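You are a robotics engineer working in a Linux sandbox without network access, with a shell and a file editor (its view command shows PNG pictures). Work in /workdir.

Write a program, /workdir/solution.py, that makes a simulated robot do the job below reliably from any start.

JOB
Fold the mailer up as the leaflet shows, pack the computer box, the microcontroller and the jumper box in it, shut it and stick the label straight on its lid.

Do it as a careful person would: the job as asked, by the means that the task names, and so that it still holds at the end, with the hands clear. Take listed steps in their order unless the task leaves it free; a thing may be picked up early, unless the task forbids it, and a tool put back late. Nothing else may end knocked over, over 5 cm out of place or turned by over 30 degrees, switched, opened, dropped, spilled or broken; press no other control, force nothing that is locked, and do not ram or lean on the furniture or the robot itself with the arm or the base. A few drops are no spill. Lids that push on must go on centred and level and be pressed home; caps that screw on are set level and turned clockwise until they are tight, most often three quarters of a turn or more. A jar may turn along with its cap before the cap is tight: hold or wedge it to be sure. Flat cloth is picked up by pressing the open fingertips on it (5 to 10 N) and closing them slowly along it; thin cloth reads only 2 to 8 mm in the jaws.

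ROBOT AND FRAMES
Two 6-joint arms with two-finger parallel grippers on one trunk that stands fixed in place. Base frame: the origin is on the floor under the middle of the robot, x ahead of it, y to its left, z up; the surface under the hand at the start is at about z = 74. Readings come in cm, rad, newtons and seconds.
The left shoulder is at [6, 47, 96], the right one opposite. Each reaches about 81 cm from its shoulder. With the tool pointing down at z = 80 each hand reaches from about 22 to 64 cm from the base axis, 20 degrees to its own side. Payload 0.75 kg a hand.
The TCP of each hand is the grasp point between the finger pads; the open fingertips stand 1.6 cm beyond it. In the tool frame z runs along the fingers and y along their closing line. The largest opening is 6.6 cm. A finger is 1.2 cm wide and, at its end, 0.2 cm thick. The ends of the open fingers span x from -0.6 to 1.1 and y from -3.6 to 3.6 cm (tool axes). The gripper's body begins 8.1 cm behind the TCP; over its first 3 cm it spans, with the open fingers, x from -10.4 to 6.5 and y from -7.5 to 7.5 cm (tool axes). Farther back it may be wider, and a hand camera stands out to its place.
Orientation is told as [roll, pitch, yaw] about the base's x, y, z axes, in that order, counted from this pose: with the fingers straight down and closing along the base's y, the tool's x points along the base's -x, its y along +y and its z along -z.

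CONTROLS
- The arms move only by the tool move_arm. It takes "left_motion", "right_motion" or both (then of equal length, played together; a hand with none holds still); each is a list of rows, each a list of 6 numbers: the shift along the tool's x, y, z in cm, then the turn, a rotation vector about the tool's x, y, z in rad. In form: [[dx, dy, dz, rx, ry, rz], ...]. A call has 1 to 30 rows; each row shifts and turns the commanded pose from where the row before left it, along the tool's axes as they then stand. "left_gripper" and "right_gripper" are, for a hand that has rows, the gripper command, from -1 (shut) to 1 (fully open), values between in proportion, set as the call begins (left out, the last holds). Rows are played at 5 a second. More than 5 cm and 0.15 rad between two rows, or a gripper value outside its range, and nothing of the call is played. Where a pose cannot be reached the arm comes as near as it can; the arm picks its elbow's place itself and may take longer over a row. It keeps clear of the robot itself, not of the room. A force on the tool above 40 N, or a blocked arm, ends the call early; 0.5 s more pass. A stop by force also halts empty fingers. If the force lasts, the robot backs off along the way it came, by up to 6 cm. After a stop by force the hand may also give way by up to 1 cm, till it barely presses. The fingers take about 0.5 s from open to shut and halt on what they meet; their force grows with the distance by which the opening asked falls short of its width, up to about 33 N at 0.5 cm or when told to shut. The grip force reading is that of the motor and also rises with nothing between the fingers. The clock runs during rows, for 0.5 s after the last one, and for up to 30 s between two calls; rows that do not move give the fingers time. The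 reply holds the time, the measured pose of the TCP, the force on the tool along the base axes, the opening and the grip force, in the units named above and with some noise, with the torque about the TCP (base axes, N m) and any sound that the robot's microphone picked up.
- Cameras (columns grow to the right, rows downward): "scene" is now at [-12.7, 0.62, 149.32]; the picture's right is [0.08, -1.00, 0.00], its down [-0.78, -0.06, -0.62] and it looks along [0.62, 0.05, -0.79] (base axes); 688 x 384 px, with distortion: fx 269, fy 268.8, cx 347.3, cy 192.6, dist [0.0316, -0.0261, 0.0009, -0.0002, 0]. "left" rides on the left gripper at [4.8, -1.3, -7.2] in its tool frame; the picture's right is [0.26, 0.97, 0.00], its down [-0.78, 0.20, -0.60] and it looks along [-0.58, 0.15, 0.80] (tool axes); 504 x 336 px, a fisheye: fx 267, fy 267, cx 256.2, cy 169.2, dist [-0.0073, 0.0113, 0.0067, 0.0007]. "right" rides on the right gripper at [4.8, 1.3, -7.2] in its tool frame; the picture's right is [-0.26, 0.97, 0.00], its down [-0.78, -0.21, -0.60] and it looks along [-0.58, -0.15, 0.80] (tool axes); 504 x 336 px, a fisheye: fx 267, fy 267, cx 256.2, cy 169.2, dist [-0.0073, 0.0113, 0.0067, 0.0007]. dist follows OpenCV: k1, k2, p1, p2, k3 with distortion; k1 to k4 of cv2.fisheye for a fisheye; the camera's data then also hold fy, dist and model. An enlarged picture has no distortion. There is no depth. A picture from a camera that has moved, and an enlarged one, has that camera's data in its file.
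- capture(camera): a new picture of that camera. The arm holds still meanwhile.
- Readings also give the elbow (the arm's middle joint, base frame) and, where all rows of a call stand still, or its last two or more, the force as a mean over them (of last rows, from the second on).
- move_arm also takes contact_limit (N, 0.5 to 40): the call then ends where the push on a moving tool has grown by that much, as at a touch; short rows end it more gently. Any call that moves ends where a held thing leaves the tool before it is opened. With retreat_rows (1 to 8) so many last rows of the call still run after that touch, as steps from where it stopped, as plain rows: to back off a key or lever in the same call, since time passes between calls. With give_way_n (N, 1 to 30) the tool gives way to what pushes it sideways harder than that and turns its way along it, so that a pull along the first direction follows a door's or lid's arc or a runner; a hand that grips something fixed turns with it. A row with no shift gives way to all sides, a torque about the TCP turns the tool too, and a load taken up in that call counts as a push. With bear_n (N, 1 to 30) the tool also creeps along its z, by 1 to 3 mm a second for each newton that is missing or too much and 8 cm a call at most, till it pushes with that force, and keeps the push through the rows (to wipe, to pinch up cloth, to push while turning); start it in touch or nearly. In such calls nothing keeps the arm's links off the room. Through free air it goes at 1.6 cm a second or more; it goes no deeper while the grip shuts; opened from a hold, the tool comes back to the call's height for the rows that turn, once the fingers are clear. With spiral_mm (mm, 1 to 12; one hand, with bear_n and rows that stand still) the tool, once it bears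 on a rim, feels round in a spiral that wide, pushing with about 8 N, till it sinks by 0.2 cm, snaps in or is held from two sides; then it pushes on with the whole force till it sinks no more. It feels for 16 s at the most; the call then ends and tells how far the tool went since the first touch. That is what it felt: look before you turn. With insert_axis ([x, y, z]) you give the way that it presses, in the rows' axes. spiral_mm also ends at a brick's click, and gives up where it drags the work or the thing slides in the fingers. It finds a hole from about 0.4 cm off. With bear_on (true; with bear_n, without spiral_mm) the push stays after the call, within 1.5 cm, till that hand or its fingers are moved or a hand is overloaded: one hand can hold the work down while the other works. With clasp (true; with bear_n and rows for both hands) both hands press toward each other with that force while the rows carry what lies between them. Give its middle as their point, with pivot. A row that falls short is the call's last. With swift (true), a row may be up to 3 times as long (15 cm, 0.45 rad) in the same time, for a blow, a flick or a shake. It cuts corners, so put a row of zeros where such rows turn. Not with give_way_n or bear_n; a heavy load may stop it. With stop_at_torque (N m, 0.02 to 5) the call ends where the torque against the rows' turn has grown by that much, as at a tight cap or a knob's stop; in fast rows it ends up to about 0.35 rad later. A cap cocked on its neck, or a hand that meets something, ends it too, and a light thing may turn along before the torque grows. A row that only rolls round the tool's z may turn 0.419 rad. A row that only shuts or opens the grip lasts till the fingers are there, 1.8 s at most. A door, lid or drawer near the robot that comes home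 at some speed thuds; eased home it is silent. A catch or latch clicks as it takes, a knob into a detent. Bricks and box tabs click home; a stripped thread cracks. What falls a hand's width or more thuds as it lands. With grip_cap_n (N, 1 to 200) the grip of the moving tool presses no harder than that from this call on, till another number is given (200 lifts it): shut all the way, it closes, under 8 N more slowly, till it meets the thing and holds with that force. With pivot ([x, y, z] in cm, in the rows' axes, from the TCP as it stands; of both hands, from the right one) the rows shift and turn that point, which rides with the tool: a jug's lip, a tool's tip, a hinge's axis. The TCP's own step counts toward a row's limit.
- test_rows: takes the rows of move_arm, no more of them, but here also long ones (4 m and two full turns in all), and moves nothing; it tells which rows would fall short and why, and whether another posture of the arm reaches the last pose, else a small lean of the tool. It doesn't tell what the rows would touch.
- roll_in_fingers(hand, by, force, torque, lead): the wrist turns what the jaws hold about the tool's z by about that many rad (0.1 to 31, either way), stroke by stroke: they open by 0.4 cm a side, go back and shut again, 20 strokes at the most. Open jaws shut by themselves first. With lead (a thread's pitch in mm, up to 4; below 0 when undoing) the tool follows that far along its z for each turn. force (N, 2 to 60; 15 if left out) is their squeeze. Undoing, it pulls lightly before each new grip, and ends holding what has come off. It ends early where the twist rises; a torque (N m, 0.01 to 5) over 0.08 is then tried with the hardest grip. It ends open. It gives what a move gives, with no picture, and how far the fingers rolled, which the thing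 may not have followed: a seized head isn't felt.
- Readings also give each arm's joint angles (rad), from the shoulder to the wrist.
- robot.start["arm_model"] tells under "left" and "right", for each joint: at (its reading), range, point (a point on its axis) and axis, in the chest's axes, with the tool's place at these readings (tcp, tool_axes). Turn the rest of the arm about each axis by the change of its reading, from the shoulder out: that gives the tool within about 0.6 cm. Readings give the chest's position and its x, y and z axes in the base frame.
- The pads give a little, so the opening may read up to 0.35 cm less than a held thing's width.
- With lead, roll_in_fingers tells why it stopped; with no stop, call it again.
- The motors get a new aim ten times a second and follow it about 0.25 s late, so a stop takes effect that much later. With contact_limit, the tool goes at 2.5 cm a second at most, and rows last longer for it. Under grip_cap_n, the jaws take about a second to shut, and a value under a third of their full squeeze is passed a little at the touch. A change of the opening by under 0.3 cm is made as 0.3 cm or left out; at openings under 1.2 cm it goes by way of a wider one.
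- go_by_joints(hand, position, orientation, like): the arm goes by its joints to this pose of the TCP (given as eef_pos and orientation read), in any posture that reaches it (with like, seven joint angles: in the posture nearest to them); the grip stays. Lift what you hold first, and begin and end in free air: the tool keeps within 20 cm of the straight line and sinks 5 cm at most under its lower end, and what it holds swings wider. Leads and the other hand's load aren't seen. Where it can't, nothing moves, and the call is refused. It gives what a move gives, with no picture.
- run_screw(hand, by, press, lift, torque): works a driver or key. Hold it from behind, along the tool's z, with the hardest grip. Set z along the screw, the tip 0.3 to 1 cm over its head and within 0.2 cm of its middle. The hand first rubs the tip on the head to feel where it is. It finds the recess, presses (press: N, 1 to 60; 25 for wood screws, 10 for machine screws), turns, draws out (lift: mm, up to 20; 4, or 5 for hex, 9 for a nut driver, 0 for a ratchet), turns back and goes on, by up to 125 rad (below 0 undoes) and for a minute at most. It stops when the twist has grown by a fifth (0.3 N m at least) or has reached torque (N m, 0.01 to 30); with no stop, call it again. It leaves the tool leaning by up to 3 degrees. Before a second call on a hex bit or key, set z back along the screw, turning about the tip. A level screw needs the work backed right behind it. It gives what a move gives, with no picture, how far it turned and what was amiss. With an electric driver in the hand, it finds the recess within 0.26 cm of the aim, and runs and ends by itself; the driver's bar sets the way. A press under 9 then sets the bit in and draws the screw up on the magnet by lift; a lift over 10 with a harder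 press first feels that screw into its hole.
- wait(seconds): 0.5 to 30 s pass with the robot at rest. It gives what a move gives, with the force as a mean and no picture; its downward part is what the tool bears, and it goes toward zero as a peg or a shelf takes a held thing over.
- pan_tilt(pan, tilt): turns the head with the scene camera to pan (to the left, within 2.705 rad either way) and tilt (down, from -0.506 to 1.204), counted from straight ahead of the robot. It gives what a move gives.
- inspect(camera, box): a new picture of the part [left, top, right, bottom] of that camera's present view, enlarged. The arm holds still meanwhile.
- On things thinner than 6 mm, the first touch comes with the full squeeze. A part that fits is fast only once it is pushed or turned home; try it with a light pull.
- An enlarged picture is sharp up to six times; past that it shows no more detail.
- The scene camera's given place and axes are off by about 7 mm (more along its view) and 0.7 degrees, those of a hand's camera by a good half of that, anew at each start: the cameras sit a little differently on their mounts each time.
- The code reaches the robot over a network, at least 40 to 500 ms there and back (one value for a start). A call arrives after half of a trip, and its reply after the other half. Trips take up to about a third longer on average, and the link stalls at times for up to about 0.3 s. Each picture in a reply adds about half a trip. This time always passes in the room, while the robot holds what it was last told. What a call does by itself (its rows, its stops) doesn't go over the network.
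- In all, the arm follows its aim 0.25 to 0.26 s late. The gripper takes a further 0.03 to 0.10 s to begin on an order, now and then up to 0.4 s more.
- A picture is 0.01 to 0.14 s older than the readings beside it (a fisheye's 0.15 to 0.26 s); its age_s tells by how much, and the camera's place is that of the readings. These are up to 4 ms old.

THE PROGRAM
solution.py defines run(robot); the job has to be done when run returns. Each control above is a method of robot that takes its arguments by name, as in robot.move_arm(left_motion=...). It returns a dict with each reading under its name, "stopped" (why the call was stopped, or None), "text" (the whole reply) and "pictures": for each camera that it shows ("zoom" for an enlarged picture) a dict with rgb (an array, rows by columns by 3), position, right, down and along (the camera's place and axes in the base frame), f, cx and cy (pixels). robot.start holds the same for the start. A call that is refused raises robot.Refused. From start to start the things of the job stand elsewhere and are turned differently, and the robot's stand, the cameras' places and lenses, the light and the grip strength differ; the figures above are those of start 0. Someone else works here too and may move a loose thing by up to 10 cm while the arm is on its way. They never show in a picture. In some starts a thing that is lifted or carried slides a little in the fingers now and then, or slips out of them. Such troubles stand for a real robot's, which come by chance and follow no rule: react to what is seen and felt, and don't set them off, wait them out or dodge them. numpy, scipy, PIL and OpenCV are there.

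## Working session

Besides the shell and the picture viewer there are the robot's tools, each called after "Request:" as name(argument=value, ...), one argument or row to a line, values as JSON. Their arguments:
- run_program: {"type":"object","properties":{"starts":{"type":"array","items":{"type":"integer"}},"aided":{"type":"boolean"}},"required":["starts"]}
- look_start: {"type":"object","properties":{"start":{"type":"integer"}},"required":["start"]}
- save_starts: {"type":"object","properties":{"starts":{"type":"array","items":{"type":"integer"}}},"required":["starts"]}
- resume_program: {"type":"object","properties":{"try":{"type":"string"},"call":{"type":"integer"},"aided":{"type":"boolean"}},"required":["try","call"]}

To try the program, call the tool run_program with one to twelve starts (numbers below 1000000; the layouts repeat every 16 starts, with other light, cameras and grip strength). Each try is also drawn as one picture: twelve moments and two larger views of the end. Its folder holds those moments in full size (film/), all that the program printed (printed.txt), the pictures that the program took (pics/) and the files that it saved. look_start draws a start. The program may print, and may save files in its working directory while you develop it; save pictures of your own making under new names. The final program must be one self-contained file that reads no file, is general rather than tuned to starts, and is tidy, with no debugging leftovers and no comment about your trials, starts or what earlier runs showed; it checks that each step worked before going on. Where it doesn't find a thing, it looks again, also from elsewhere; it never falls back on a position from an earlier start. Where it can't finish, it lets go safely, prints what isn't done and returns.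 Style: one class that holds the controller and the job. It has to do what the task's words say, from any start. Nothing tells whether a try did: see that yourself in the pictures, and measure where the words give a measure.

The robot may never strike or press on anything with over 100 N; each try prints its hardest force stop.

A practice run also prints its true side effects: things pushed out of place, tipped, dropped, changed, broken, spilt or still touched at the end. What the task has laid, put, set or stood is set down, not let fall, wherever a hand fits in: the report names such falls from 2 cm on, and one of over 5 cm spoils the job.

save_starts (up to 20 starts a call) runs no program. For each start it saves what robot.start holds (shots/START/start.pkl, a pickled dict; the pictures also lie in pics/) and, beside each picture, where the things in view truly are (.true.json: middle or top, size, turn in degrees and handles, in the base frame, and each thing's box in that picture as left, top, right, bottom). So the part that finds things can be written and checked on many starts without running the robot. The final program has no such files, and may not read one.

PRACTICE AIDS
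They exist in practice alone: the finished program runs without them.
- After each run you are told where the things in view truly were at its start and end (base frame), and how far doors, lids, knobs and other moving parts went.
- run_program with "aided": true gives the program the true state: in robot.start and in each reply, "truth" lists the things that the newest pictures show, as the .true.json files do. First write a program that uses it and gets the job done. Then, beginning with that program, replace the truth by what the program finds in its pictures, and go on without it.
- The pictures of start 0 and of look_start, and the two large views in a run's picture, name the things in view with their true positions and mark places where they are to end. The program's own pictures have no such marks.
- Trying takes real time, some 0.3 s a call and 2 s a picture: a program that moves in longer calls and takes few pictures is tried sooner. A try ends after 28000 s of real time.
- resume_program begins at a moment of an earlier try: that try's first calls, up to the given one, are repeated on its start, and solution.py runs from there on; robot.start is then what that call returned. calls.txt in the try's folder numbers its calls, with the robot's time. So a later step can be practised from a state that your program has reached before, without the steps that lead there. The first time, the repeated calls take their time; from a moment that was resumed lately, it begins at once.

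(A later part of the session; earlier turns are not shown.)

Request:
run_program(
  starts=[5,7,15,8,0,1,12,2,11,4,6,9],
  aided=true,
)

```text
start 5: the program ran to its end; ended at 1119 s after 606 calls; force stops 0; side effects: none; picture: runs/079_start5/film.png
truly, at the start (base frame, cm): mailer middle [27.0, 8.5, 74.1], turned -99.0 degrees; computer box middle [45.9, 25.5, 74.8], turned -110.0 degrees; mailer inside top [27.4, 8.5, 74.3], turned -99.0 degrees; microcontroller middle [31.9, -17.9, 74.8], turned 122.0 degrees; jumper box middle [56.3, 22.4, 74.8], turned 139.0 degrees; label middle [41.7, -18.4, 81.6], turned -89.0 degrees; mailer right back ear middle [33.9, -3.7, 74.1], turned to 0.0 degrees (shut 90.0, open 0.0); mailer right lid wing middle [42.8, -4.0, 74.1], turned to 0.0 degrees (shut 90.0, open 0.0); mailer right wall top middle [24.7, -6.8, 74.1], turned to 0.0 degrees (shut 90.0, open 0.0); mailer right outer wall middle [25.2, -3.3, 74.1], turned to -0.0 degrees (shut 90.0, open 0.0); mailer right inner wall middle [24.2, -10.2, 74.1], turned to 0.0 degrees (shut 90.0, open 0.0); label feeder middle [47.8, -18.3, 77.7], turned -89.0 degrees; mailer back wall middle [35.8, 7.2, 74.1], turned to -0.0 degrees (shut 90.0, open 0.0); mailer left outer wall middle [28.9, 20.4, 74.1], turned to -0.0 degrees (shut 90.0, open 0.0); mailer left back ear middle [37.3, 18.1, 74.1], turned to 0.0 degrees (shut 90.0, open 0.0); mailer lid middle [44.3, 5.9, 74.1], turned to -0.0 degrees (shut 90.0, open 0.0)
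truly, at the end (base frame, cm): mailer middle [33.3, 5.8, 74.1], turned -97.0 degrees; label middle [33.5, 4.0, 80.4], turned -99.0 degrees; red thumb nut middle [37.5, -37.8, 79.3], turned -90.0 degrees; white frame sheet middle [33.5, 42.0, 75.4], turned -92.0 degrees; sheet rest middle [39.0, 42.0, 74.6], turned -90.0 degrees; mailer left wall top middle [34.4, 14.3, 80.4], turned to 92.5 degrees (shut 90.0, open 0.0); battery case lid middle [37.5, -44.0, 79.7], turned -90.0 degrees; scorched cell middle [47.0, -30.1, 75.9], turned -90.0 degrees; brown spacer sheet middle [44.5, 42.0, 75.4], turned -91.0 degrees; label feeder middle [47.8, -18.2, 77.7], turned -90.0 degrees; mailer left front ear middle [31.2, 14.7, 77.2], turned to 89.5 degrees (shut 90.0, open 0.0); mailer left outer wall middle [34.4, 14.6, 77.3], turned to 89.6 degrees (shut 90.0, open 0.0); battery case middle [37.5, -44.0, 77.2], turned -90.0 degrees; mailer left inner wall middle [34.3, 13.9, 77.3], turned to 86.9 degrees (shut 90.0, open 0.0); mailer left lid wing middle [34.4, 13.3, 77.9], turned to 94.5 degrees (shut 90.0, open 0.0); green kit board middle [37.5, -44.0, 74.8], turned -90.0 degrees
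truly, parts that move: mailer right back ear turns from 90 (shut) to 0 (open) degrees: 0 at the start, -20 to 148.4 on the way, 89.5 at the end; mailer right lid wing turns from 90 (shut) to 0 (open) degrees: 0 at the start, -17.7 to 165.4 on the way, 98.7 at the end; mailer right wall top turns from 90 (shut) to 0 (open) degrees: 0 at the start, -0.2 to 98.9 on the way, 89.6 at the end; mailer right outer wall turns from 90 (shut) to 0 (open) degrees: -0 at the start, -0.1 to 90.5 on the way, 89.6 at the end; mailer right inner wall turns from 90 (shut) to 0 (open) degrees: 0 at the start, -0.1 to 110.3 on the way, 89.7 at the end; mailer back wall turns from 90 (shut) to 0 (open) degrees: -0 at the start, -0.1 to 144.9 on the way, 90.9 at the end; mailer left outer wall turns from 90 (shut) to 0 (open) degrees: -0 at the start, -0 to 90.7 on the way, 89.6 at the end; mailer left back ear turns from 90 (shut) to 0 (open) degrees: 0 at the start, -28.7 to 142.3 on the way, 89.5 at the end

start 7: the program ran to its end; ended at 1379 s after 623 calls; force stops 4, the hardest at 47 N; side effects: none; picture: runs/079_start7/film.png
truly, at the start (base frame, cm): mailer middle [30.6, 3.9, 74.1], turned -78.0 degrees; computer box middle [43.0, 26.5, 74.8], turned -76.0 degrees; mailer inside top [31.0, 4.0, 74.3], turned -78.0 degrees; microcontroller middle [32.8, -21.9, 74.8], turned 1.0 degrees; jumper box middle [54.9, 25.5, 74.8], turned -138.0 degrees; label middle [39.8, -16.7, 81.6], turned -95.0 degrees; label feeder middle [45.9, -17.2, 77.7], turned -95.0 degrees; mailer right wall top middle [33.9, -11.3, 74.1], turned to 0.0 degrees (shut 90.0, open 0.0); mailer right inner wall middle [34.6, -14.6, 74.1], turned to 0.0 degrees (shut 90.0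, open 0.0); mailer right outer wall middle [33.2, -7.8, 74.1], turned to -0.0 degrees (shut 90.0, open 0.0); mailer left outer wall middle [28.1, 15.6, 74.1], turned to -0.0 degrees (shut 90.0, open 0.0); mailer left back ear middle [36.8, 16.5, 74.1], turned to 0.0 degrees (shut 90.0, open 0.0); mailer left wall top middle [27.4, 19.0, 74.1], turned to 0.0 degrees (shut 90.0, open 0.0); mailer right front ear middle [24.5, -8.7, 74.1], turned to -0.0 degrees (shut 90.0, open 0.0); mailer left inner wall middle [26.7, 22.4, 74.1], turned to 0.0 degrees (shut 90.0, open 0.0); mailer right back ear middle [41.4, -5.1, 74.1], turned to 0.0 degrees (shut 90.0, open 0.0)
truly, at the end (base frame, cm): mailer middle [28.9, 10.6, 74.1], turned -102.0 degrees; computer box middle [30.5, 13.0, 75.1], turned -14.0 degrees; mailer inside top [29.3, 10.5, 74.3], turned -102.0 degrees; microcontroller middle [29.0, 8.1, 75.1], turned -12.0 degrees; jumper box middle [30.7, 12.7, 76.8], turned -16.0 degrees; label middle [39.4, -17.5, 81.5], turned -90.0 degrees; mailer left lid wing middle [33.5, 18.1, 85.7], turned to 75.0 degrees (shut 90.0, open 0.0); red thumb nut middle [37.5, -37.8, 79.3], turned -90.0 degrees; white frame sheet middle [33.5, 42.0, 75.4], turned -92.0 degrees; mailer left wall top middle [30.7, 18.9, 80.4], turned to 91.7 degrees (shut 90.0, open 0.0); sheet rest middle [39.0, 42.0, 74.6], turned -90.0 degrees; mailer left outer wall middle [30.8, 19.2, 77.3], turned to 89.6 degrees (shut 90.0, open 0.0); label feeder middle [45.5, -17.5, 77.7], turned -90.0 degrees; mailer left front ear middle [27.6, 19.6, 77.2], turned to 89.5 degrees (shut 90.0, open 0.0); mailer left inner wall middle [30.6, 18.5, 77.3], turned to 87.6 degrees (shut 90.0, open 0.0);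 brown spacer sheet middle [44.5, 42.0, 75.4], turned -91.0 degrees
truly, parts that move: mailer right wall top turns from 90 (shut) to 0 (open) degrees: 0 at the start, -0.2 to 100 on the way, 45.2 at the end; mailer right inner wall turns from 90 (shut) to 0 (open) degrees: 0 at the start, 0 to 110 on the way, 72.7 at the end; mailer right outer wall turns from 90 (shut) to 0 (open) degrees: -0 at the start, -0.2 to 90.5 on the way, 53.7 at the end; mailer left outer wall turns from 90 (shut) to 0 (open) degrees: -0 at the start, -0 to 92 on the way, 89.6 at the end; mailer left back ear turns from 90 (shut) to 0 (open) degrees: 0 at the start, -27.2 to 142.9 on the way, 89.5 at the end; mailer left wall top turns from 90 (shut) to 0 (open) degrees: 0 at the start, -0.3 to 99.8 on the way, 91.7 at the end; mailer right front ear turns from 90 (shut) to 0 (open) degrees: -0 at the start, -23.1 to 165 on the way, 98.4 at the end; mailer left inner wall turns from 90 (shut) to 0 (open) degrees: 0 at the start, 0 to 110 on the way, 87.6 at the end

start 15: the program ran to its end; ended at 1260 s after 580 calls; force stops 0; side effects: parcel label is still touched; picture: runs/079_start15/film.png
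truly, at the start (base frame, cm): mailer middle [33.6, -1.4, 74.1], turned -79.0 degrees; computer box middle [47.6, 20.9, 74.8], turned -79.0 degrees; mailer inside top [34.0, -1.3, 74.3], turned -79.0 degrees; microcontroller middle [40.0, -26.4, 74.8], turned 164.0 degrees; jumper box middle [59.1, 23.4, 74.8], turned -145.0 degrees; label middle [46.2, -22.4, 81.6], turned -81.0 degrees; mailer right outer wall middle [35.9, -13.2, 74.1], turned to -0.0 degrees (shut 90.0, open 0.0); mailer left wall top middle [30.7, 13.8, 74.1], turned to 0.0 degrees (shut 90.0, open 0.0); mailer left inner wall middle [30.1, 17.2, 74.1], turned to 0.0 degrees (shut 90.0, open 0.0); mailer right wall top middle [36.5, -16.6, 74.1], turned to 0.0 degrees (shut 90.0, open 0.0); mailer right front ear middle [27.2, -13.8, 74.1], turned to -0.0 degrees (shut 90.0, open 0.0); mailer left outer wall middle [31.4, 10.4, 74.1], turned to -0.0 degrees (shut 90.0, open 0.0); mailer right inner wall middle [37.2, -20.0, 74.1], turned to 0.0 degrees (shut 90.0, open 0.0); mailer left back ear middle [40.1, 11.1, 74.1], turned to 0.0 degrees (shut 90.0, open 0.0); mailer right back ear middle [44.2, -10.5, 74.1], turned to 0.0 degrees (shut 90.0, open 0.0); mailer left front ear middle [23.0, 7.8, 74.1], turned to -0.0 degrees (shut 90.0, open 0.0)
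truly, at the end (base frame, cm): mailer middle [35.0, 4.0, 74.1], turned -96.0 degrees; label middle [30.7, -27.8, 87.6], turned -23.0 degrees; white frame sheet middle [38.5, 37.0, 75.4], turned -92.0 degrees; brass thumb nut middle [33.5, 49.2, 75.4], turned 90.0 degrees; sheet rest middle [44.0, 37.0, 74.6], turned -90.0 degrees; brass thumb nut middle [33.5, 53.4, 75.4], turned 90.0 degrees; brown spacer sheet middle [49.5, 37.0, 75.4], turned -91.0 degrees; peg strip middle [33.5, 55.5, 74.7], turned -90.0 degrees; brass thumb nut middle [33.5, 57.6, 75.4], turned 90.0 degrees; mailer right wall top middle [34.1, -4.4, 80.4], turned to 92.8 degrees (shut 90.0, open 0.0); label feeder middle [52.2, -21.4, 77.7], turned -81.0 degrees; oak back plate middle [43.8, 55.5, 75.6], turned -90.0 degrees; mailer right outer wall middle [34.1, -4.8, 77.3], turned to 89.6 degrees (shut 90.0, open 0.0); scorched cell middle [52.0, -35.1, 75.9], turned -90.0 degrees; battery case lid middle [42.5, -49.0, 79.7], turned -90.0 degrees; mailer right front ear middle [30.9, -4.1, 77.2], turned to 89.5 degrees (shut 90.0, open 0.0)
truly, parts that move: mailer right outer wall turns from 90 (shut) to 0 (open) degrees: -0 at the start, -0.5 to 90.5 on the way, 89.6 at the end; mailer left wall top turns from 90 (shut) to 0 (open) degrees: 0 at the start, -0.1 to 100 on the way, 91.8 at the end; mailer left inner wall turns from 90 (shut) to 0 (open) degrees: 0 at the start, 0 to 109.7 on the way, 87.5 at the end; mailer right wall top turns from 90 (shut) to 0 (open) degrees: 0 at the start, -0.3 to 99.4 on the way, 92.8 at the end; mailer right front ear turns from 90 (shut) to 0 (open) degrees: -0 at the start, -22.4 to 160.2 on the way, 89.5 at the end; mailer left outer wall turns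 from 90 (shut) to 0 (open) degrees: -0 at the start, -0 to 90.5 on the way, 89.6 at the end; mailer right inner wall turns from 90 (shut) to 0 (open) degrees: 0 at the start, -0.1 to 108.1 on the way, 86.5 at the end; mailer left back ear turns from 90 (shut) to 0 (open) degrees: 0 at the start, -27.3 to 143.8 on the way, 89.5 at the end

start 8: the program ran to its end; ended at 1000 s after 495 calls; force stops 3, the hardest at 43 N; side effects: none; picture: runs/079_start8/film.png
truly, at the start (base frame, cm): mailer middle [32.7, -8.4, 74.1], turned -82.0 degrees; computer box middle [47.9, 13.7, 74.8], turned -77.0 degrees; mailer inside top [33.1, -8.3, 74.3], turned -82.0 degrees; microcontroller middle [25.2, -29.3, 74.8], turned 91.0 degrees; jumper box middle [61.5, 22.4, 74.8], turned -94.0 degrees; label middle [41.1, -27.3, 81.6], turned -85.0 degrees; mailer left wall top middle [30.5, 6.9, 74.1], turned to 0.0 degrees (shut 90.0, open 0.0); mailer left outer wall middle [31.0, 3.5, 74.1], turned to -0.0 degrees (shut 90.0, open 0.0); mailer left back ear middle [39.7, 3.7, 74.1], turned to 0.0 degrees (shut 90.0, open 0.0); mailer left inner wall middle [30.1, 10.3, 74.1], turned to 0.0 degrees (shut 90.0, open 0.0); label feeder middle [47.1, -26.8, 77.7], turned -85.0 degrees; mailer left front ear middle [22.6, 1.3, 74.1], turned to -0.0 degrees (shut 90.0, open 0.0); mailer left lid wing middle [48.6, 4.0, 74.1], turned to 0.0 degrees (shut 90.0, open 0.0); mailer back wall middle [41.4, -7.2, 74.1], turned to -0.0 degrees (shut 90.0, open 0.0); scorched cell middle [47.0, -40.1, 75.9], turned -90.0 degrees; red thumb nut middle [37.5, -47.8, 79.3], turned -90.0 degrees
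truly, at the end (base frame, cm): mailer middle [36.6, 3.3, 74.1], turned -97.0 degrees; computer box middle [51.9, 16.8, 74.8], turned -77.0 degrees; mailer inside top [36.9, 3.3, 74.3], turned -97.0 degrees; microcontroller middle [25.7, -31.5, 74.8], turned -89.0 degrees; jumper box middle [61.5, 22.4, 74.8], turned -94.0 degrees; label middle [41.1, -27.3, 81.6], turned -85.0 degrees; white frame sheet middle [33.5, 32.0, 75.4], turned -92.0 degrees; sheet rest middle [39.0, 32.0, 74.6], turned -90.0 degrees; mailer left lid wing middle [43.2, 12.5, 86.0], turned to 7.0 degrees (shut 90.0, open 0.0); brown spacer sheet middle [44.5, 32.0, 75.4], turned -91.0 degrees; mailer left wall top middle [37.7, 11.8, 80.5], turned to 85.7 degrees (shut 90.0, open 0.0); label feeder middle [47.1, -26.8, 77.7], turned -85.0 degrees; brass thumb nut middle [28.5, 44.2, 75.4], turned 90.0 degrees; red thumb nut middle [37.5, -47.8, 79.3], turned -90.0 degrees; mailer left front ear middle [34.5, 12.2, 77.2], turned to 89.5 degrees (shut 90.0, open 0.0); mailer left outer wall middle [37.7, 12.1, 77.3], turned to 89.6 degrees (shut 90.0, open 0.0)
truly, parts that move: mailer left wall top turns from 90 (shut) to 0 (open) degrees: 0 at the start, -0.2 to 100.2 on the way, 85.7 at the end; mailer left outer wall turns from 90 (shut) to 0 (open) degrees: -0 at the start, -0 to 90.4 on the way, 89.6 at the end; mailer left back ear turns from 90 (shut) to 0 (open) degrees: 0 at the start, -27.7 to 143.3 on the way, 89.5 at the end; mailer left inner wall turns from 90 (shut) to 0 (open) degrees: 0 at the start, -0.1 to 110 on the way, 93.6 at the end; mailer left front ear turns from 90 (shut) to 0 (open) degrees: -0 at the start, -26.1 to 153.6 on the way, 89.5 at the end; mailer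 left lid wing turns from 90 (shut) to 0 (open) degrees: 0 at the start, 0 to 21.2 on the way, 7 at the end; mailer back wall turns from 90 (shut) to 0 (open) degrees: -0 at the start, -0.1 to 108.3 on the way, 90 at the end; mailer right inner wall turns from 90 (shut) to 0 (open) degrees: 0 at the start, 0 to 90.1 on the way, 51.7 at the end

start 0: the program ran to its end; ended at 1191 s after 586 calls; force stops 2, the hardest at 44 N; side effects: none; picture: runs/079_start0/film.png
truly, at the start (base frame, cm): mailer middle [29.5, -3.5, 74.1], turned -97.0 degrees; computer box middle [44.5, 16.0, 74.8], turned -68.0 degrees; mailer inside top [29.9, -3.6, 74.3], turned -97.0 degrees; microcontroller middle [27.9, -30.6, 74.8], turned -17.0 degrees; jumper box middle [59.0, 16.8, 74.8], turned -118.0 degrees; label middle [41.1, -26.2, 81.6], turned -89.0 degrees; mailer left outer wall middle [31.1, 8.4, 74.1], turned to -0.0 degrees (shut 90.0, open 0.0); mailer left wall top middle [31.5, 11.9, 74.1], turned to 0.0 degrees (shut 90.0, open 0.0); mailer left inner wall middle [31.9, 15.3, 74.1], turned to 0.0 degrees (shut 90.0, open 0.0); mailer left back ear middle [39.5, 6.3, 74.1], turned to 0.0 degrees (shut 90.0, open 0.0); mailer left front ear middle [22.3, 8.5, 74.1], turned to -0.0 degrees (shut 90.0, open 0.0); mailer back wall middle [38.3, -4.6, 74.1], turned to -0.0 degrees (shut 90.0, open 0.0); mailer left lid wing middle [48.2, 4.2, 74.1], turned to 0.0 degrees (shut 90.0, open 0.0); mailer front wall middle [20.8, -2.4, 74.1], turned to 0.0 degrees (shut 90.0, open 0.0); mailer right outer wall middle [28.0, -15.4, 74.1], turned to -0.0 degrees (shut 90.0, open 0.0); mailer lid middle [46.9, -5.7, 74.1], turned to -0.0 degrees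 (shut 90.0, open 0.0)
truly, at the end (base frame, cm): mailer middle [33.5, -1.1, 74.1], turned -98.0 degrees; label middle [32.5, -29.8, 74.0], turned -150.0 degrees; white frame sheet middle [33.5, 32.0, 75.4], turned -92.0 degrees; brass thumb nut middle [28.5, 44.2, 75.4], turned 90.0 degrees; sheet rest middle [39.0, 32.0, 74.6], turned -90.0 degrees; brown spacer sheet middle [44.5, 32.0, 75.4], turned -91.0 degrees; red thumb nut middle [37.5, -47.8, 79.3], turned -90.0 degrees; brass thumb nut middle [28.5, 48.4, 75.4], turned 90.0 degrees; label feeder middle [47.2, -26.2, 77.7], turned -89.0 degrees; mailer right wall top middle [32.2, -9.6, 80.5], turned to 89.2 degrees (shut 90.0, open 0.0); peg strip middle [28.5, 50.5, 74.7], turned -90.0 degrees; oak back plate middle [38.8, 50.5, 75.6], turned -90.0 degrees; brass thumb nut middle [28.5, 52.6, 75.4], turned 90.0 degrees; mailer right outer wall middle [32.2, -9.9, 77.3], turned to 89.6 degrees (shut 90.0, open 0.0); mailer right inner wall middle [32.3, -9.2, 77.4], turned to 90.2 degrees (shut 90.0, open 0.0); mailer right front ear middle [29.1, -9.1, 77.2], turned to 89.5 degrees (shut 90.0, open 0.0)
truly, parts that move: mailer left outer wall turns from 90 (shut) to 0 (open) degrees: -0 at the start, -0 to 90.6 on the way, 89.6 at the end; mailer left wall top turns from 90 (shut) to 0 (open) degrees: 0 at the start, -0.1 to 100.1 on the way, 90.3 at the end; mailer left inner wall turns from 90 (shut) to 0 (open) degrees: 0 at the start, 0 to 109.7 on the way, 89 at the end; mailer left back ear turns from 90 (shut) to 0 (open) degrees: 0 at the start, -26.6 to 145.1 on the way, 89.5 at the end; mailer left front ear turns from 90 (shut) to 0 (open) degrees: -0 at the start, -26.6 to 163.1 on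 the way, 89.5 at the end; mailer back wall turns from 90 (shut) to 0 (open) degrees: -0 at the start, -0.1 to 145 on the way, 91.2 at the end; mailer left lid wing turns from 90 (shut) to 0 (open) degrees: 0 at the start, 0 to 159.8 on the way, 95.2 at the end; mailer front wall turns from 90 (shut) to 0 (open) degrees: 0 at the start, 0 to 110.9 on the way, 89.2 at the end

start 1: the program ran to its end; ended at 1154 s after 596 calls; force stops 1, the hardest at 42 N; side effects: none; picture: runs/079_start1/film.png
truly, at the start (base frame, cm): mailer middle [34.2, -3.4, 74.1], turned -108.0 degrees; computer box middle [50.5, 10.4, 74.8], turned -82.0 degrees; mailer inside top [34.6, -3.5, 74.3], turned -108.0 degrees; microcontroller middle [40.4, -33.8, 74.8], turned -27.0 degrees; jumper box middle [60.7, 13.7, 74.8], turned 8.0 degrees; label middle [48.8, -32.9, 81.6], turned -89.0 degrees; mailer right back ear middle [39.2, -16.5, 74.1], turned to -0.0 degrees (shut 90.0, open 0.0); mailer left outer wall middle [37.9, 8.0, 74.1], turned to 0.0 degrees (shut 90.0, open 0.0); mailer right wall top middle [29.6, -18.2, 74.2], turned to 0.0 degrees (shut 90.0, open 0.0); mailer right inner wall middle [28.5, -21.4, 74.2], turned to 0.0 degrees (shut 90.0, open 0.0); mailer left front ear middle [29.3, 9.7, 74.1], turned to -0.0 degrees (shut 90.0, open 0.0); mailer left wall top middle [38.9, 11.4, 74.1], turned to 0.0 degrees (shut 90.0, open 0.0); mailer right outer wall middle [30.6, -14.8, 74.2], turned to 0.0 degrees (shut 90.0, open 0.0); mailer left inner wall middle [40.0, 14.6, 74.1], turned to 0.0 degrees (shut 90.0, open 0.0); mailer right lid wing middle [47.9, -18.2, 74.1], turned to 0.0 degrees (shut 90.0, open 0.0); mailer left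 back ear middle [45.8, 4.5, 74.2], turned to 0.0 degrees (shut 90.0, open 0.0)
truly, at the end (base frame, cm): mailer middle [35.1, -0.5, 74.1], turned -93.0 degrees; label middle [35.1, -2.7, 80.4], turned -94.0 degrees; white frame sheet middle [38.6, 27.1, 75.4], turned -92.0 degrees; brass thumb nut middle [33.5, 39.2, 75.4], turned 90.0 degrees; brass thumb nut middle [33.5, 43.4, 75.4], turned 90.0 degrees; sheet rest middle [44.1, 27.1, 74.6], turned -90.0 degrees; peg strip middle [33.5, 45.5, 74.7], turned -90.0 degrees; mailer right wall top middle [34.6, -9.0, 80.5], turned to 81.7 degrees (shut 90.0, open 0.0); brass thumb nut middle [33.5, 47.6, 75.4], turned 90.0 degrees; brown spacer sheet middle [49.5, 27.0, 75.4], turned -91.0 degrees; mailer left wall top middle [35.5, 8.0, 80.4], turned to 91.1 degrees (shut 90.0, open 0.0); mailer right outer wall middle [34.6, -9.4, 77.3], turned to 89.6 degrees (shut 90.0, open 0.0); mailer right front ear middle [31.4, -8.8, 77.2], turned to 89.6 degrees (shut 90.0, open 0.0); mailer right inner wall middle [34.6, -8.7, 77.4], turned to 97.6 degrees (shut 90.0, open 0.0); oak back plate middle [43.8, 45.5, 75.6], turned -90.0 degrees; mailer right lid wing middle [34.8, -7.9, 77.9], turned to 97.3 degrees (shut 90.0, open 0.0)
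truly, parts that move: mailer right back ear turns from 90 (shut) to 0 (open) degrees: -0 at the start, -20 to 145.4 on the way, 89.5 at the end; mailer left outer wall turns from 90 (shut) to 0 (open) degrees: 0 at the start, 0 to 90.6 on the way, 89.6 at the end; mailer right wall top turns from 90 (shut) to 0 (open) degrees: 0 at the start, -0.3 to 100.5 on the way, 81.7 at the end; mailer right inner wall turns from 90 (shut) to 0 (open) degrees: 0 at the start, 0 to 110.2 on the way, 97.6 at the end; mailer left front ear turns from 90 (shut) to 0 (open) degrees: -0 at the start, -26.1 to 159.5 on the way, 89.5 at the end; mailer left wall top turns from 90 (shut) to 0 (open) degrees: 0 at the start, 0 to 99.9 on the way, 91.1 at the end; mailer right outer wall turns from 90 (shut) to 0 (open) degrees: 0 at the start, -0.1 to 90.4 on the way, 89.6 at the end; mailer left inner wall turns from 90 (shut) to 0 (open) degrees: 0 at the start, 0 to 110.1 on the way, 88.3 at the end

start 12: the program ran to its end; ended at 1118 s after 621 calls; force stops 2, the hardest at 47 N; side effects: none; picture: runs/079_start12/film.png
truly, at the start (base frame, cm): mailer middle [30.0, -12.3, 74.1], turned -88.0 degrees; computer box middle [44.0, 10.6, 74.8], turned -100.0 degrees; mailer inside top [30.4, -12.3, 74.3], turned -88.0 degrees; microcontroller middle [32.5, -36.2, 74.8], turned -4.0 degrees; jumper box middle [57.4, 8.3, 74.8], turned -175.0 degrees; label middle [43.5, -33.3, 81.6], turned -87.0 degrees; label feeder middle [49.6, -32.9, 77.7], turned -87.0 degrees; scorched cell middle [47.0, -45.1, 75.9], turned -90.0 degrees; red thumb nut middle [37.5, -52.8, 79.3], turned -90.0 degrees; cell middle [47.0, -50.1, 75.9], turned -90.0 degrees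; mailer left wall top middle [29.3, 3.2, 74.1], turned to 0.0 degrees (shut 90.0, open 0.0); mailer left outer wall middle [29.5, -0.3, 74.1], turned to -0.0 degrees (shut 90.0, open 0.0); mailer left inner wall middle [29.2, 6.6, 74.1], turned to 0.0 degrees (shut 90.0, open 0.0); mailer right inner wall middle [30.8, -31.2, 74.1], turned to 0.0 degrees (shut 90.0, open 0.0); mailer right back ear middle [39.1, -22.9, 74.1], turned to 0.0 degrees (shut 90.0, open 0.0); mailer right lid wing middle [47.9, -21.6, 74.1], turned to 0.0 degrees (shut 90.0, open 0.0)
truly, at the end (base frame, cm): mailer middle [33.8, -0.8, 74.1], turned -95.0 degrees; label middle [33.5, -2.6, 80.4], turned -96.0 degrees; white frame sheet middle [33.5, 27.0, 75.4], turned -92.0 degrees; brass thumb nut middle [28.5, 39.2, 75.4], turned 90.0 degrees; sheet rest middle [39.0, 27.0, 74.6], turned -90.0 degrees; brown spacer sheet middle [44.5, 27.0, 75.4], turned -91.0 degrees; brass thumb nut middle [28.5, 43.4, 75.4], turned 90.0 degrees; label feeder middle [49.6, -32.9, 77.7], turned -87.0 degrees; peg strip middle [28.5, 45.5, 74.7], turned -90.0 degrees; mailer right wall top middle [33.1, -9.3, 80.5], turned to 80.8 degrees (shut 90.0, open 0.0); brass thumb nut middle [28.5, 47.6, 75.4], turned 90.0 degrees; oak back plate middle [38.8, 45.5, 75.6], turned -90.0 degrees; mailer left wall top middle [34.6, 7.6, 80.4], turned to 90.8 degrees (shut 90.0, open 0.0); mailer right outer wall middle [33.0, -9.7, 77.3], turned to 89.6 degrees (shut 90.0, open 0.0); mailer right inner wall middle [33.1, -8.9, 77.5], turned to 98.4 degrees (shut 90.0, open 0.0); red thumb nut middle [37.5, -52.8, 79.3], turned -90.0 degrees
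truly, parts that move: mailer left wall top turns from 90 (shut) to 0 (open) degrees: 0 at the start, -0.2 to 99 on the way, 90.8 at the end; mailer left outer wall turns from 90 (shut) to 0 (open) degrees: -0 at the start, -0.1 to 90.5 on the way, 89.6 at the end; mailer left inner wall turns from 90 (shut) to 0 (open) degrees: 0 at the start, 0 to 109.1 on the way, 88.6 at the end; mailer right inner wall turns from 90 (shut) to 0 (open) degrees: 0 at the start, -0.5 to 110.6 on the way, 98.4 at the end; mailer right back ear turns from 90 (shut) to 0 (open) degrees: 0 at the start, -22.6 to 150 on the way, 89.5 at the end; mailer right lid wing turns from 90 (shut) to 0 (open) degrees: 0 at the start, -12.6 to 159.9 on the way, 94.9 at the end; mailer right wall top turns from 90 (shut) to 0 (open) degrees: 0 at the start, -0.4 to 99.6 on the way, 80.8 at the end; mailer right outer wall turns from 90 (shut) to 0 (open) degrees: -0 at the start, -0 to 90.5 on the way, 89.6 at the end

start 2: the program ran to its end; ended at 1053 s after 568 calls; force stops 0; side effects: none; picture: runs/079_start2/film.png
truly, at the start (base frame, cm): mailer middle [32.1, 2.5, 74.1], turned -82.0 degrees; computer box middle [44.6, 26.9, 74.8], turned -83.0 degrees; mailer inside top [32.5, 2.5, 74.3], turned -82.0 degrees; microcontroller middle [23.3, -20.9, 74.8], turned 33.0 degrees; jumper box middle [55.4, 31.6, 74.8], turned -22.0 degrees; label middle [42.2, -17.6, 81.6], turned -82.0 degrees; mailer right outer wall middle [33.7, -9.4, 74.1], turned to -0.0 degrees (shut 90.0, open 0.0); mailer right wall top middle [34.2, -12.9, 74.1], turned to 0.0 degrees (shut 90.0, open 0.0); mailer right inner wall middle [34.7, -16.3, 74.1], turned to 0.0 degrees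 (shut 90.0, open 0.0); mailer left lid wing middle [48.0, 14.8, 74.1], turned to 0.0 degrees (shut 90.0, open 0.0); mailer left back ear middle [39.2, 14.5, 74.1], turned to 0.0 degrees (shut 90.0, open 0.0); mailer right front ear middle [25.0, -9.6, 74.1], turned to -0.0 degrees (shut 90.0, open 0.0); mailer right back ear middle [42.2, -7.2, 74.1], turned to 0.0 degrees (shut 90.0, open 0.0); label feeder middle [48.2, -16.7, 77.7], turned -82.0 degrees; mailer left inner wall middle [29.5, 21.2, 74.1], turned to 0.0 degrees (shut 90.0, open 0.0); brown spacer sheet middle [44.5, 42.0, 75.4], turned -91.0 degrees
truly, at the end (base frame, cm): mailer middle [33.2, 9.0, 74.1], turned -98.0 degrees; computer box middle [34.5, 11.4, 75.1], turned -8.0 degrees; mailer inside top [33.6, 8.9, 74.3], turned -98.0 degrees; microcontroller middle [34.8, 4.8, 75.1], turned 171.0 degrees; jumper box middle [35.1, 11.2, 76.8], turned 172.0 degrees; label middle [42.2, -17.6, 81.6], turned -82.0 degrees; white frame sheet middle [33.5, 42.0, 75.4], turned -92.0 degrees; red thumb nut middle [37.5, -37.8, 79.3], turned -90.0 degrees; mailer left lid wing middle [36.9, 16.8, 85.4], turned to 75.6 degrees (shut 90.0, open 0.0); sheet rest middle [39.0, 42.0, 74.6], turned -90.0 degrees; mailer left wall top middle [34.5, 17.4, 80.5], turned to 89.3 degrees (shut 90.0, open 0.0); brown spacer sheet middle [44.5, 42.0, 75.4], turned -91.0 degrees; mailer left front ear middle [31.3, 17.9, 77.2], turned to 89.5 degrees (shut 90.0, open 0.0); mailer left outer wall middle [34.5, 17.8, 77.3], turned to 89.6 degrees (shut 90.0, open 0.0); scorched cell middle [47.0, -30.0, 75.9], turned -90.0 degrees; mailer left inner wall middle [34.4, 17.1, 77.4], turned to 90.0 degrees (shut 90.0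, open 0.0)
truly, parts that move: mailer right outer wall turns from 90 (shut) to 0 (open) degrees: -0 at the start, -0.5 to 90.5 on the way, 89.6 at the end; mailer right wall top turns from 90 (shut) to 0 (open) degrees: 0 at the start, -0.3 to 100.1 on the way, 91.9 at the end; mailer right inner wall turns from 90 (shut) to 0 (open) degrees: 0 at the start, -0.2 to 110.2 on the way, 87.4 at the end; mailer left lid wing turns from 90 (shut) to 0 (open) degrees: 0 at the start, 0 to 156 on the way, 75.6 at the end; mailer left back ear turns from 90 (shut) to 0 (open) degrees: 0 at the start, -26.4 to 143.3 on the way, 89.5 at the end; mailer right front ear turns from 90 (shut) to 0 (open) degrees: -0 at the start, -23.4 to 162.9 on the way, 89.5 at the end; mailer right back ear turns from 90 (shut) to 0 (open) degrees: 0 at the start, -19.5 to 152.9 on the way, 89.5 at the end; mailer left inner wall turns from 90 (shut) to 0 (open) degrees: 0 at the start, 0 to 109.5 on the way, 90 at the end

start 11: the program ran to its end; ended at 1163 s after 654 calls; force stops 0; side effects: none; picture: runs/079_start11/film.png
truly, at the start (base frame, cm): mailer middle [28.1, 12.4, 74.1], turned -105.0 degrees; computer box middle [45.1, 26.2, 74.8], turned -83.0 degrees; mailer inside top [28.5, 12.3, 74.3], turned -105.0 degrees; microcontroller middle [34.7, -13.8, 74.8], turned -20.0 degrees; jumper box middle [56.6, 28.3, 74.8], turned -104.0 degrees; label middle [43.3, -18.3, 81.6], turned -84.0 degrees; mailer right back ear middle [33.7, -0.4, 74.1], turned to 0.0 degrees (shut 90.0, open 0.0); mailer right lid wing middle [42.5, -1.8, 74.1], turned to 0.0 degrees (shut 90.0, open 0.0); mailer right inner wall middle [23.3, -5.9, 74.1], turned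 to 0.0 degrees (shut 90.0, open 0.0); mailer right wall top middle [24.2, -2.5, 74.1], turned to 0.0 degrees (shut 90.0, open 0.0); mailer right outer wall middle [25.1, 0.8, 74.1], turned to -0.0 degrees (shut 90.0, open 0.0); label feeder middle [49.4, -17.7, 77.7], turned -84.0 degrees; mailer back wall middle [36.7, 10.2, 74.1], turned to -0.0 degrees (shut 90.0, open 0.0); mailer left back ear middle [39.3, 20.8, 74.1], turned to 0.0 degrees (shut 90.0, open 0.0); mailer lid middle [45.0, 7.9, 74.1], turned to -0.0 degrees (shut 90.0, open 0.0); mailer left outer wall middle [31.2, 24.0, 74.1], turned to -0.0 degrees (shut 90.0, open 0.0)
truly, at the end (base frame, cm): mailer middle [33.3, 5.9, 74.1], turned -95.0 degrees; label middle [33.0, 4.3, 80.4], turned -95.0 degrees; red thumb nut middle [37.5, -37.8, 79.3], turned -90.0 degrees; white frame sheet middle [33.5, 42.0, 75.4], turned -92.0 degrees; sheet rest middle [39.0, 42.0, 74.6], turned -90.0 degrees; mailer left wall top middle [34.0, 14.4, 80.4], turned to 91.4 degrees (shut 90.0, open 0.0); scorched cell middle [47.0, -30.1, 75.9], turned -90.0 degrees; battery case lid middle [37.5, -44.0, 79.7], turned -90.0 degrees; brown spacer sheet middle [44.5, 42.0, 75.4], turned -91.0 degrees; cell middle [47.0, -35.1, 75.9], turned -90.0 degrees; mailer left outer wall middle [34.0, 14.8, 77.3], turned to 89.6 degrees (shut 90.0, open 0.0); mailer left front ear middle [30.8, 14.7, 77.2], turned to 89.5 degrees (shut 90.0, open 0.0); battery case middle [37.5, -44.0, 77.2], turned -90.0 degrees; mailer left inner wall middle [34.0, 14.0, 77.3], turned to 88.0 degrees (shut 90.0, open 0.0); mailer left lid wing middle [34.0, 13.4, 77.9], turned to 95.0 degrees (shut 90.0, open 0.0); label feeder middle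 [49.4, -17.7, 77.7], turned -84.0 degrees
truly, parts that move: mailer right back ear turns from 90 (shut) to 0 (open) degrees: 0 at the start, -20.7 to 151.3 on the way, 89.5 at the end; mailer right lid wing turns from 90 (shut) to 0 (open) degrees: 0 at the start, -13 to 165.6 on the way, 98.7 at the end; mailer right inner wall turns from 90 (shut) to 0 (open) degrees: 0 at the start, -0.1 to 106.7 on the way, 86.6 at the end; mailer right wall top turns from 90 (shut) to 0 (open) degrees: 0 at the start, -0.3 to 100.2 on the way, 92.8 at the end; mailer right outer wall turns from 90 (shut) to 0 (open) degrees: -0 at the start, -0 to 90.5 on the way, 89.6 at the end; mailer back wall turns from 90 (shut) to 0 (open) degrees: -0 at the start, -0 to 108.8 on the way, 90.9 at the end; mailer left back ear turns from 90 (shut) to 0 (open) degrees: 0 at the start, -25.9 to 144.7 on the way, 89.5 at the end; mailer lid turns from 90 (shut) to 0 (open) degrees: -0 at the start, -6.5 to 91.5 on the way, 91.5 at the end

start 4: the program ran to its end; ended at 1405 s after 760 calls; force stops 0; side effects: parcel lid is still touched; parcel right roll is still touched; picture: runs/079_start4/film.png
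truly, at the start (base frame, cm): mailer middle [28.7, 8.8, 74.1], turned -102.0 degrees; computer box middle [45.1, 25.6, 74.8], turned -96.0 degrees; mailer inside top [29.1, 8.7, 74.3], turned -102.0 degrees; microcontroller middle [36.0, -11.7, 74.8], turned -26.0 degrees; jumper box middle [57.1, 28.2, 74.8], turned -155.0 degrees; label middle [42.7, -17.6, 81.6], turned -83.0 degrees; mailer left inner wall middle [32.6, 27.3, 74.1], turned to 0.0 degrees (shut 90.0, open 0.0); mailer left wall top middle [31.9, 24.0, 74.1], turned to 0.0 degrees (shut 90.0, open 0.0); mailer left outer wall middle [31.2, 20.6, 74.1], turned to -0.0 degrees (shut 90.0, open 0.0); white frame sheet middle [33.5, 42.0, 75.4], turned -92.0 degrees; mailer right wall top middle [25.5, -6.3, 74.1], turned to 0.0 degrees (shut 90.0, open 0.0); mailer right inner wall middle [24.8, -9.7, 74.1], turned to 0.0 degrees (shut 90.0, open 0.0); mailer left back ear middle [39.4, 17.8, 74.1], turned to 0.0 degrees (shut 90.0, open 0.0); mailer right outer wall middle [26.2, -2.9, 74.1], turned to -0.0 degrees (shut 90.0, open 0.0); sheet rest middle [39.0, 42.0, 74.6], turned -90.0 degrees; mailer right back ear middle [34.9, -3.7, 74.1], turned to 0.0 degrees (shut 90.0, open 0.0)
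truly, at the end (base frame, cm): mailer middle [34.1, 7.0, 74.1], turned -97.0 degrees; label middle [42.7, -17.6, 81.6], turned -83.0 degrees; mailer right wall top middle [33.1, -1.4, 80.5], turned to 87.2 degrees (shut 90.0, open 0.0); mailer lid middle [34.2, 7.0, 80.2], turned to 91.4 degrees (shut 90.0, open 0.0); mailer right lid wing middle [33.3, -0.3, 77.9], turned to 98.8 degrees (shut 90.0, open 0.0); mailer right outer wall middle [33.0, -1.8, 77.3], turned to 90.4 degrees (shut 90.0, open 0.0); mailer right inner wall middle [33.1, -1.0, 77.4], turned to 92.1 degrees (shut 90.0, open 0.0); mailer right front ear middle [29.9, -1.0, 77.2], turned to 91.0 degrees (shut 90.0, open 0.0); mailer front wall middle [28.5, 7.7, 77.3], turned to 89.4 degrees (shut 90.0, open 0.0); mailer left wall top middle [35.2, 15.4, 80.5], turned to 87.8 degrees (shut 90.0, open 0.0); mailer back wall middle [39.7, 6.3, 77.3], turned to 90.9 degrees (shut 90.0, open 0.0); mailer left inner wall middle [35.1, 15.1, 77.4], turned to 91.6 degrees (shut 90.0, open 0.0); mailer left outer wall middle [35.2, 15.8, 77.3], turned to 89.6 degrees (shut 90.0, open 0.0); label feeder middle [48.7, -16.8, 77.7], turned -83.0 degrees; white frame sheet middle [33.5, 42.0, 75.4], turned -92.0 degrees; red thumb nut middle [37.5, -37.8, 79.3], turned -90.0 degrees
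truly, parts that move: mailer left inner wall turns from 90 (shut) to 0 (open) degrees: 0 at the start, 0 to 109.7 on the way, 91.6 at the end; mailer left wall top turns from 90 (shut) to 0 (open) degrees: 0 at the start, -0.2 to 99.7 on the way, 87.8 at the end; mailer left outer wall turns from 90 (shut) to 0 (open) degrees: -0 at the start, -0 to 91.2 on the way, 89.6 at the end; mailer right wall top turns from 90 (shut) to 0 (open) degrees: 0 at the start, -0.7 to 99.7 on the way, 87.2 at the end; mailer right inner wall turns from 90 (shut) to 0 (open) degrees: 0 at the start, -0.6 to 109.4 on the way, 92.1 at the end; mailer left back ear turns from 90 (shut) to 0 (open) degrees: 0 at the start, -27 to 145.6 on the way, 89.5 at the end; mailer right outer wall turns from 90 (shut) to 0 (open) degrees: -0 at the start, -0.2 to 90.6 on the way, 90.4 at the end; mailer right back ear turns from 90 (shut) to 0 (open) degrees: 0 at the start, -20.5 to 149.2 on the way, 89.5 at the end

start 6: the program ran to its end; ended at 1216 s after 598 calls; force stops 0; side effects: none; picture: runs/079_start6/film.png
truly, at the start (base frame, cm): mailer middle [35.8, 6.2, 74.1], turned -102.0 degrees; computer box middle [48.6, 22.7, 74.8], turned -92.0 degrees; mailer inside top [36.2, 6.1, 74.3], turned -102.0 degrees; microcontroller middle [36.8, -19.7, 74.8], turned 127.0 degrees; jumper box middle [58.8, 24.8, 74.8], turned -96.0 degrees; label middle [48.1, -22.2, 81.6], turned -84.0 degrees; mailer right outer wall middle [33.3, -5.5, 74.1], turned to -0.0 degrees (shut 90.0, open 0.0); mailer right wall top middle [32.5, -8.9, 74.1], turned to 0.0 degrees (shut 90.0, open 0.0); mailer right inner wall middle [31.8, -12.3, 74.1], turned to 0.0 degrees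 (shut 90.0, open 0.0); mailer left inner wall middle [39.8, 24.7, 74.1], turned to 0.0 degrees (shut 90.0, open 0.0); mailer left wall top middle [39.1, 21.3, 74.1], turned to 0.0 degrees (shut 90.0, open 0.0); mailer left outer wall middle [38.3, 17.9, 74.1], turned to -0.0 degrees (shut 90.0, open 0.0); mailer right back ear middle [41.9, -6.4, 74.1], turned to 0.0 degrees (shut 90.0, open 0.0); mailer right front ear middle [25.0, -2.7, 74.1], turned to -0.0 degrees (shut 90.0, open 0.0); mailer left front ear middle [29.7, 18.8, 74.1], turned to -0.0 degrees (shut 90.0, open 0.0); white frame sheet middle [38.5, 37.0, 75.4], turned -92.0 degrees
truly, at the end (base frame, cm): mailer middle [33.6, 4.5, 74.1], turned -95.0 degrees; label middle [29.7, 2.6, 80.4], turned -97.0 degrees; white frame sheet middle [38.5, 37.0, 75.4], turned -92.0 degrees; sheet rest middle [44.0, 37.0, 74.6], turned -90.0 degrees; red thumb nut middle [42.5, -42.8, 79.3], turned -90.0 degrees; mailer left wall top middle [34.3, 13.0, 80.5], turned to 88.3 degrees (shut 90.0, open 0.0); brass thumb nut middle [33.5, 49.2, 75.4], turned 90.0 degrees; mailer left front ear middle [31.1, 13.2, 77.2], turned to 89.5 degrees (shut 90.0, open 0.0); mailer left outer wall middle [34.3, 13.3, 77.3], turned to 89.6 degrees (shut 90.0, open 0.0); mailer left inner wall middle [34.3, 12.6, 77.4], turned to 91.0 degrees (shut 90.0, open 0.0); mailer left lid wing middle [34.3, 12.1, 77.9], turned to 92.3 degrees (shut 90.0, open 0.0); brown spacer sheet middle [49.5, 37.0, 75.4], turned -91.0 degrees; brass thumb nut middle [33.5, 53.4, 75.4], turned 90.0 degrees; mailer right wall top middle [32.9, -4.0, 80.4], turned to 91.0 degrees (shut 90.0, open 0.0); battery case lid middle [42.5, -49.0, 79.7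], turned -90.0 degrees; scorched cell middle [52.0, -35.0, 75.9], turned -90.0 degrees
truly, parts that move: mailer right outer wall turns from 90 (shut) to 0 (open) degrees: -0 at the start, -0.8 to 90.4 on the way, 89.6 at the end; mailer right wall top turns from 90 (shut) to 0 (open) degrees: 0 at the start, -0.2 to 99.7 on the way, 91 at the end; mailer right inner wall turns from 90 (shut) to 0 (open) degrees: 0 at the start, -0.1 to 110 on the way, 88.3 at the end; mailer left inner wall turns from 90 (shut) to 0 (open) degrees: 0 at the start, 0 to 109.1 on the way, 91 at the end; mailer left wall top turns from 90 (shut) to 0 (open) degrees: 0 at the start, -0.1 to 99.1 on the way, 88.3 at the end; mailer left outer wall turns from 90 (shut) to 0 (open) degrees: -0 at the start, -0 to 90.5 on the way, 89.6 at the end; mailer right back ear turns from 90 (shut) to 0 (open) degrees: 0 at the start, -19.5 to 144.4 on the way, 89.5 at the end; mailer right front ear turns from 90 (shut) to 0 (open) degrees: -0 at the start, -23.1 to 163.5 on the way, 89.6 at the end

start 9: the program ran to its end; ended at 1221 s after 652 calls; force stops 1, the hardest at 40 N; side effects: none; picture: runs/079_start9/film.png
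truly, at the start (base frame, cm): mailer middle [32.7, 7.8, 74.1], turned -99.0 degrees; computer box middle [52.4, 25.5, 74.8], turned -31.0 degrees; mailer inside top [33.1, 7.7, 74.3], turned -99.0 degrees; microcontroller middle [42.0, -11.7, 74.8], turned -8.0 degrees; jumper box middle [65.5, 31.0, 74.8], turned -8.0 degrees; label middle [47.4, -18.1, 81.6], turned -85.0 degrees; mailer right inner wall middle [29.9, -10.9, 74.1], turned to 0.0 degrees (shut 90.0, open 0.0); mailer right wall top middle [30.4, -7.5, 74.1], turned to 0.0 degrees (shut 90.0, open 0.0); mailer right outer wall middle [30.9, -4.1, 74.1], turned to -0.0 degrees (shut 90.0, open 0.0); mailer right back ear middle [39.6, -4.4, 74.1], turned to 0.0 degrees (shut 90.0, open 0.0); mailer right front ear middle [22.5, -1.8, 74.1], turned to -0.0 degrees (shut 90.0, open 0.0); mailer right lid wing middle [48.5, -4.7, 74.1], turned to 0.0 degrees (shut 90.0, open 0.0); label feeder middle [53.5, -17.5, 77.7], turned -85.0 degrees; mailer back wall middle [41.4, 6.5, 74.1], turned to -0.0 degrees (shut 90.0, open 0.0); mailer front wall middle [24.0, 9.1, 74.1], turned to 0.0 degrees (shut 90.0, open 0.0); mailer lid middle [49.9, 5.2, 74.1], turned to -0.0 degrees (shut 90.0, open 0.0)
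truly, at the end (base frame, cm): mailer middle [34.4, 6.3, 74.1], turned -96.0 degrees; label middle [34.5, 4.5, 80.4], turned -96.0 degrees; red thumb nut middle [42.5, -37.8, 79.3], turned -90.0 degrees; white frame sheet middle [38.5, 42.0, 75.4], turned -92.0 degrees; mailer left wall top middle [35.2, 14.8, 80.4], turned to 92.5 degrees (shut 90.0, open 0.0); sheet rest middle [44.0, 42.0, 74.6], turned -90.0 degrees; mailer left front ear middle [32.1, 15.1, 77.2], turned to 89.5 degrees (shut 90.0, open 0.0); battery case lid middle [42.5, -44.0, 79.7], turned -90.0 degrees; mailer left outer wall middle [35.3, 15.1, 77.3], turned to 89.6 degrees (shut 90.0, open 0.0); mailer left inner wall middle [35.2, 14.4, 77.3], turned to 86.8 degrees (shut 90.0, open 0.0); mailer left lid wing middle [35.3, 13.9, 77.9], turned to 92.7 degrees (shut 90.0, open 0.0); battery case middle [42.5, -44.0, 77.2], turned -90.0 degrees; scorched cell middle [52.0, -30.1, 75.9], turned -90.0 degrees; brown spacer sheet middle [49.5, 42.0, 75.4], turned -91.0 degrees; green kit board middle [42.5, -44.0, 74.8], turned -90.0 degrees; brass thumb nut middle [33.5, 54.2, 75.4], turned 90.0 degrees
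truly, parts that move: mailer right inner wall turns from 90 (shut) to 0 (open) degrees: 0 at the start, 0 to 110.1 on the way, 87.5 at the end; mailer right wall top turns from 90 (shut) to 0 (open) degrees: 0 at the start, -0.3 to 100.4 on the way, 91.8 at the end; mailer right outer wall turns from 90 (shut) to 0 (open) degrees: -0 at the start, -0.4 to 90.5 on the way, 89.6 at the end; mailer right back ear turns from 90 (shut) to 0 (open) degrees: 0 at the start, -20.8 to 158.4 on the way, 89.5 at the end; mailer right front ear turns from 90 (shut) to 0 (open) degrees: -0 at the start, -23.9 to 161.9 on the way, 89.5 at the end; mailer right lid wing turns from 90 (shut) to 0 (open) degrees: 0 at the start, -19 to 162.6 on the way, 94.2 at the end; mailer back wall turns from 90 (shut) to 0 (open) degrees: -0 at the start, -0 to 108.1 on the way, 91 at the end; mailer front wall turns from 90 (shut) to 0 (open) degrees: 0 at the start, 0 to 109.6 on the way, 89.4 at the end
```

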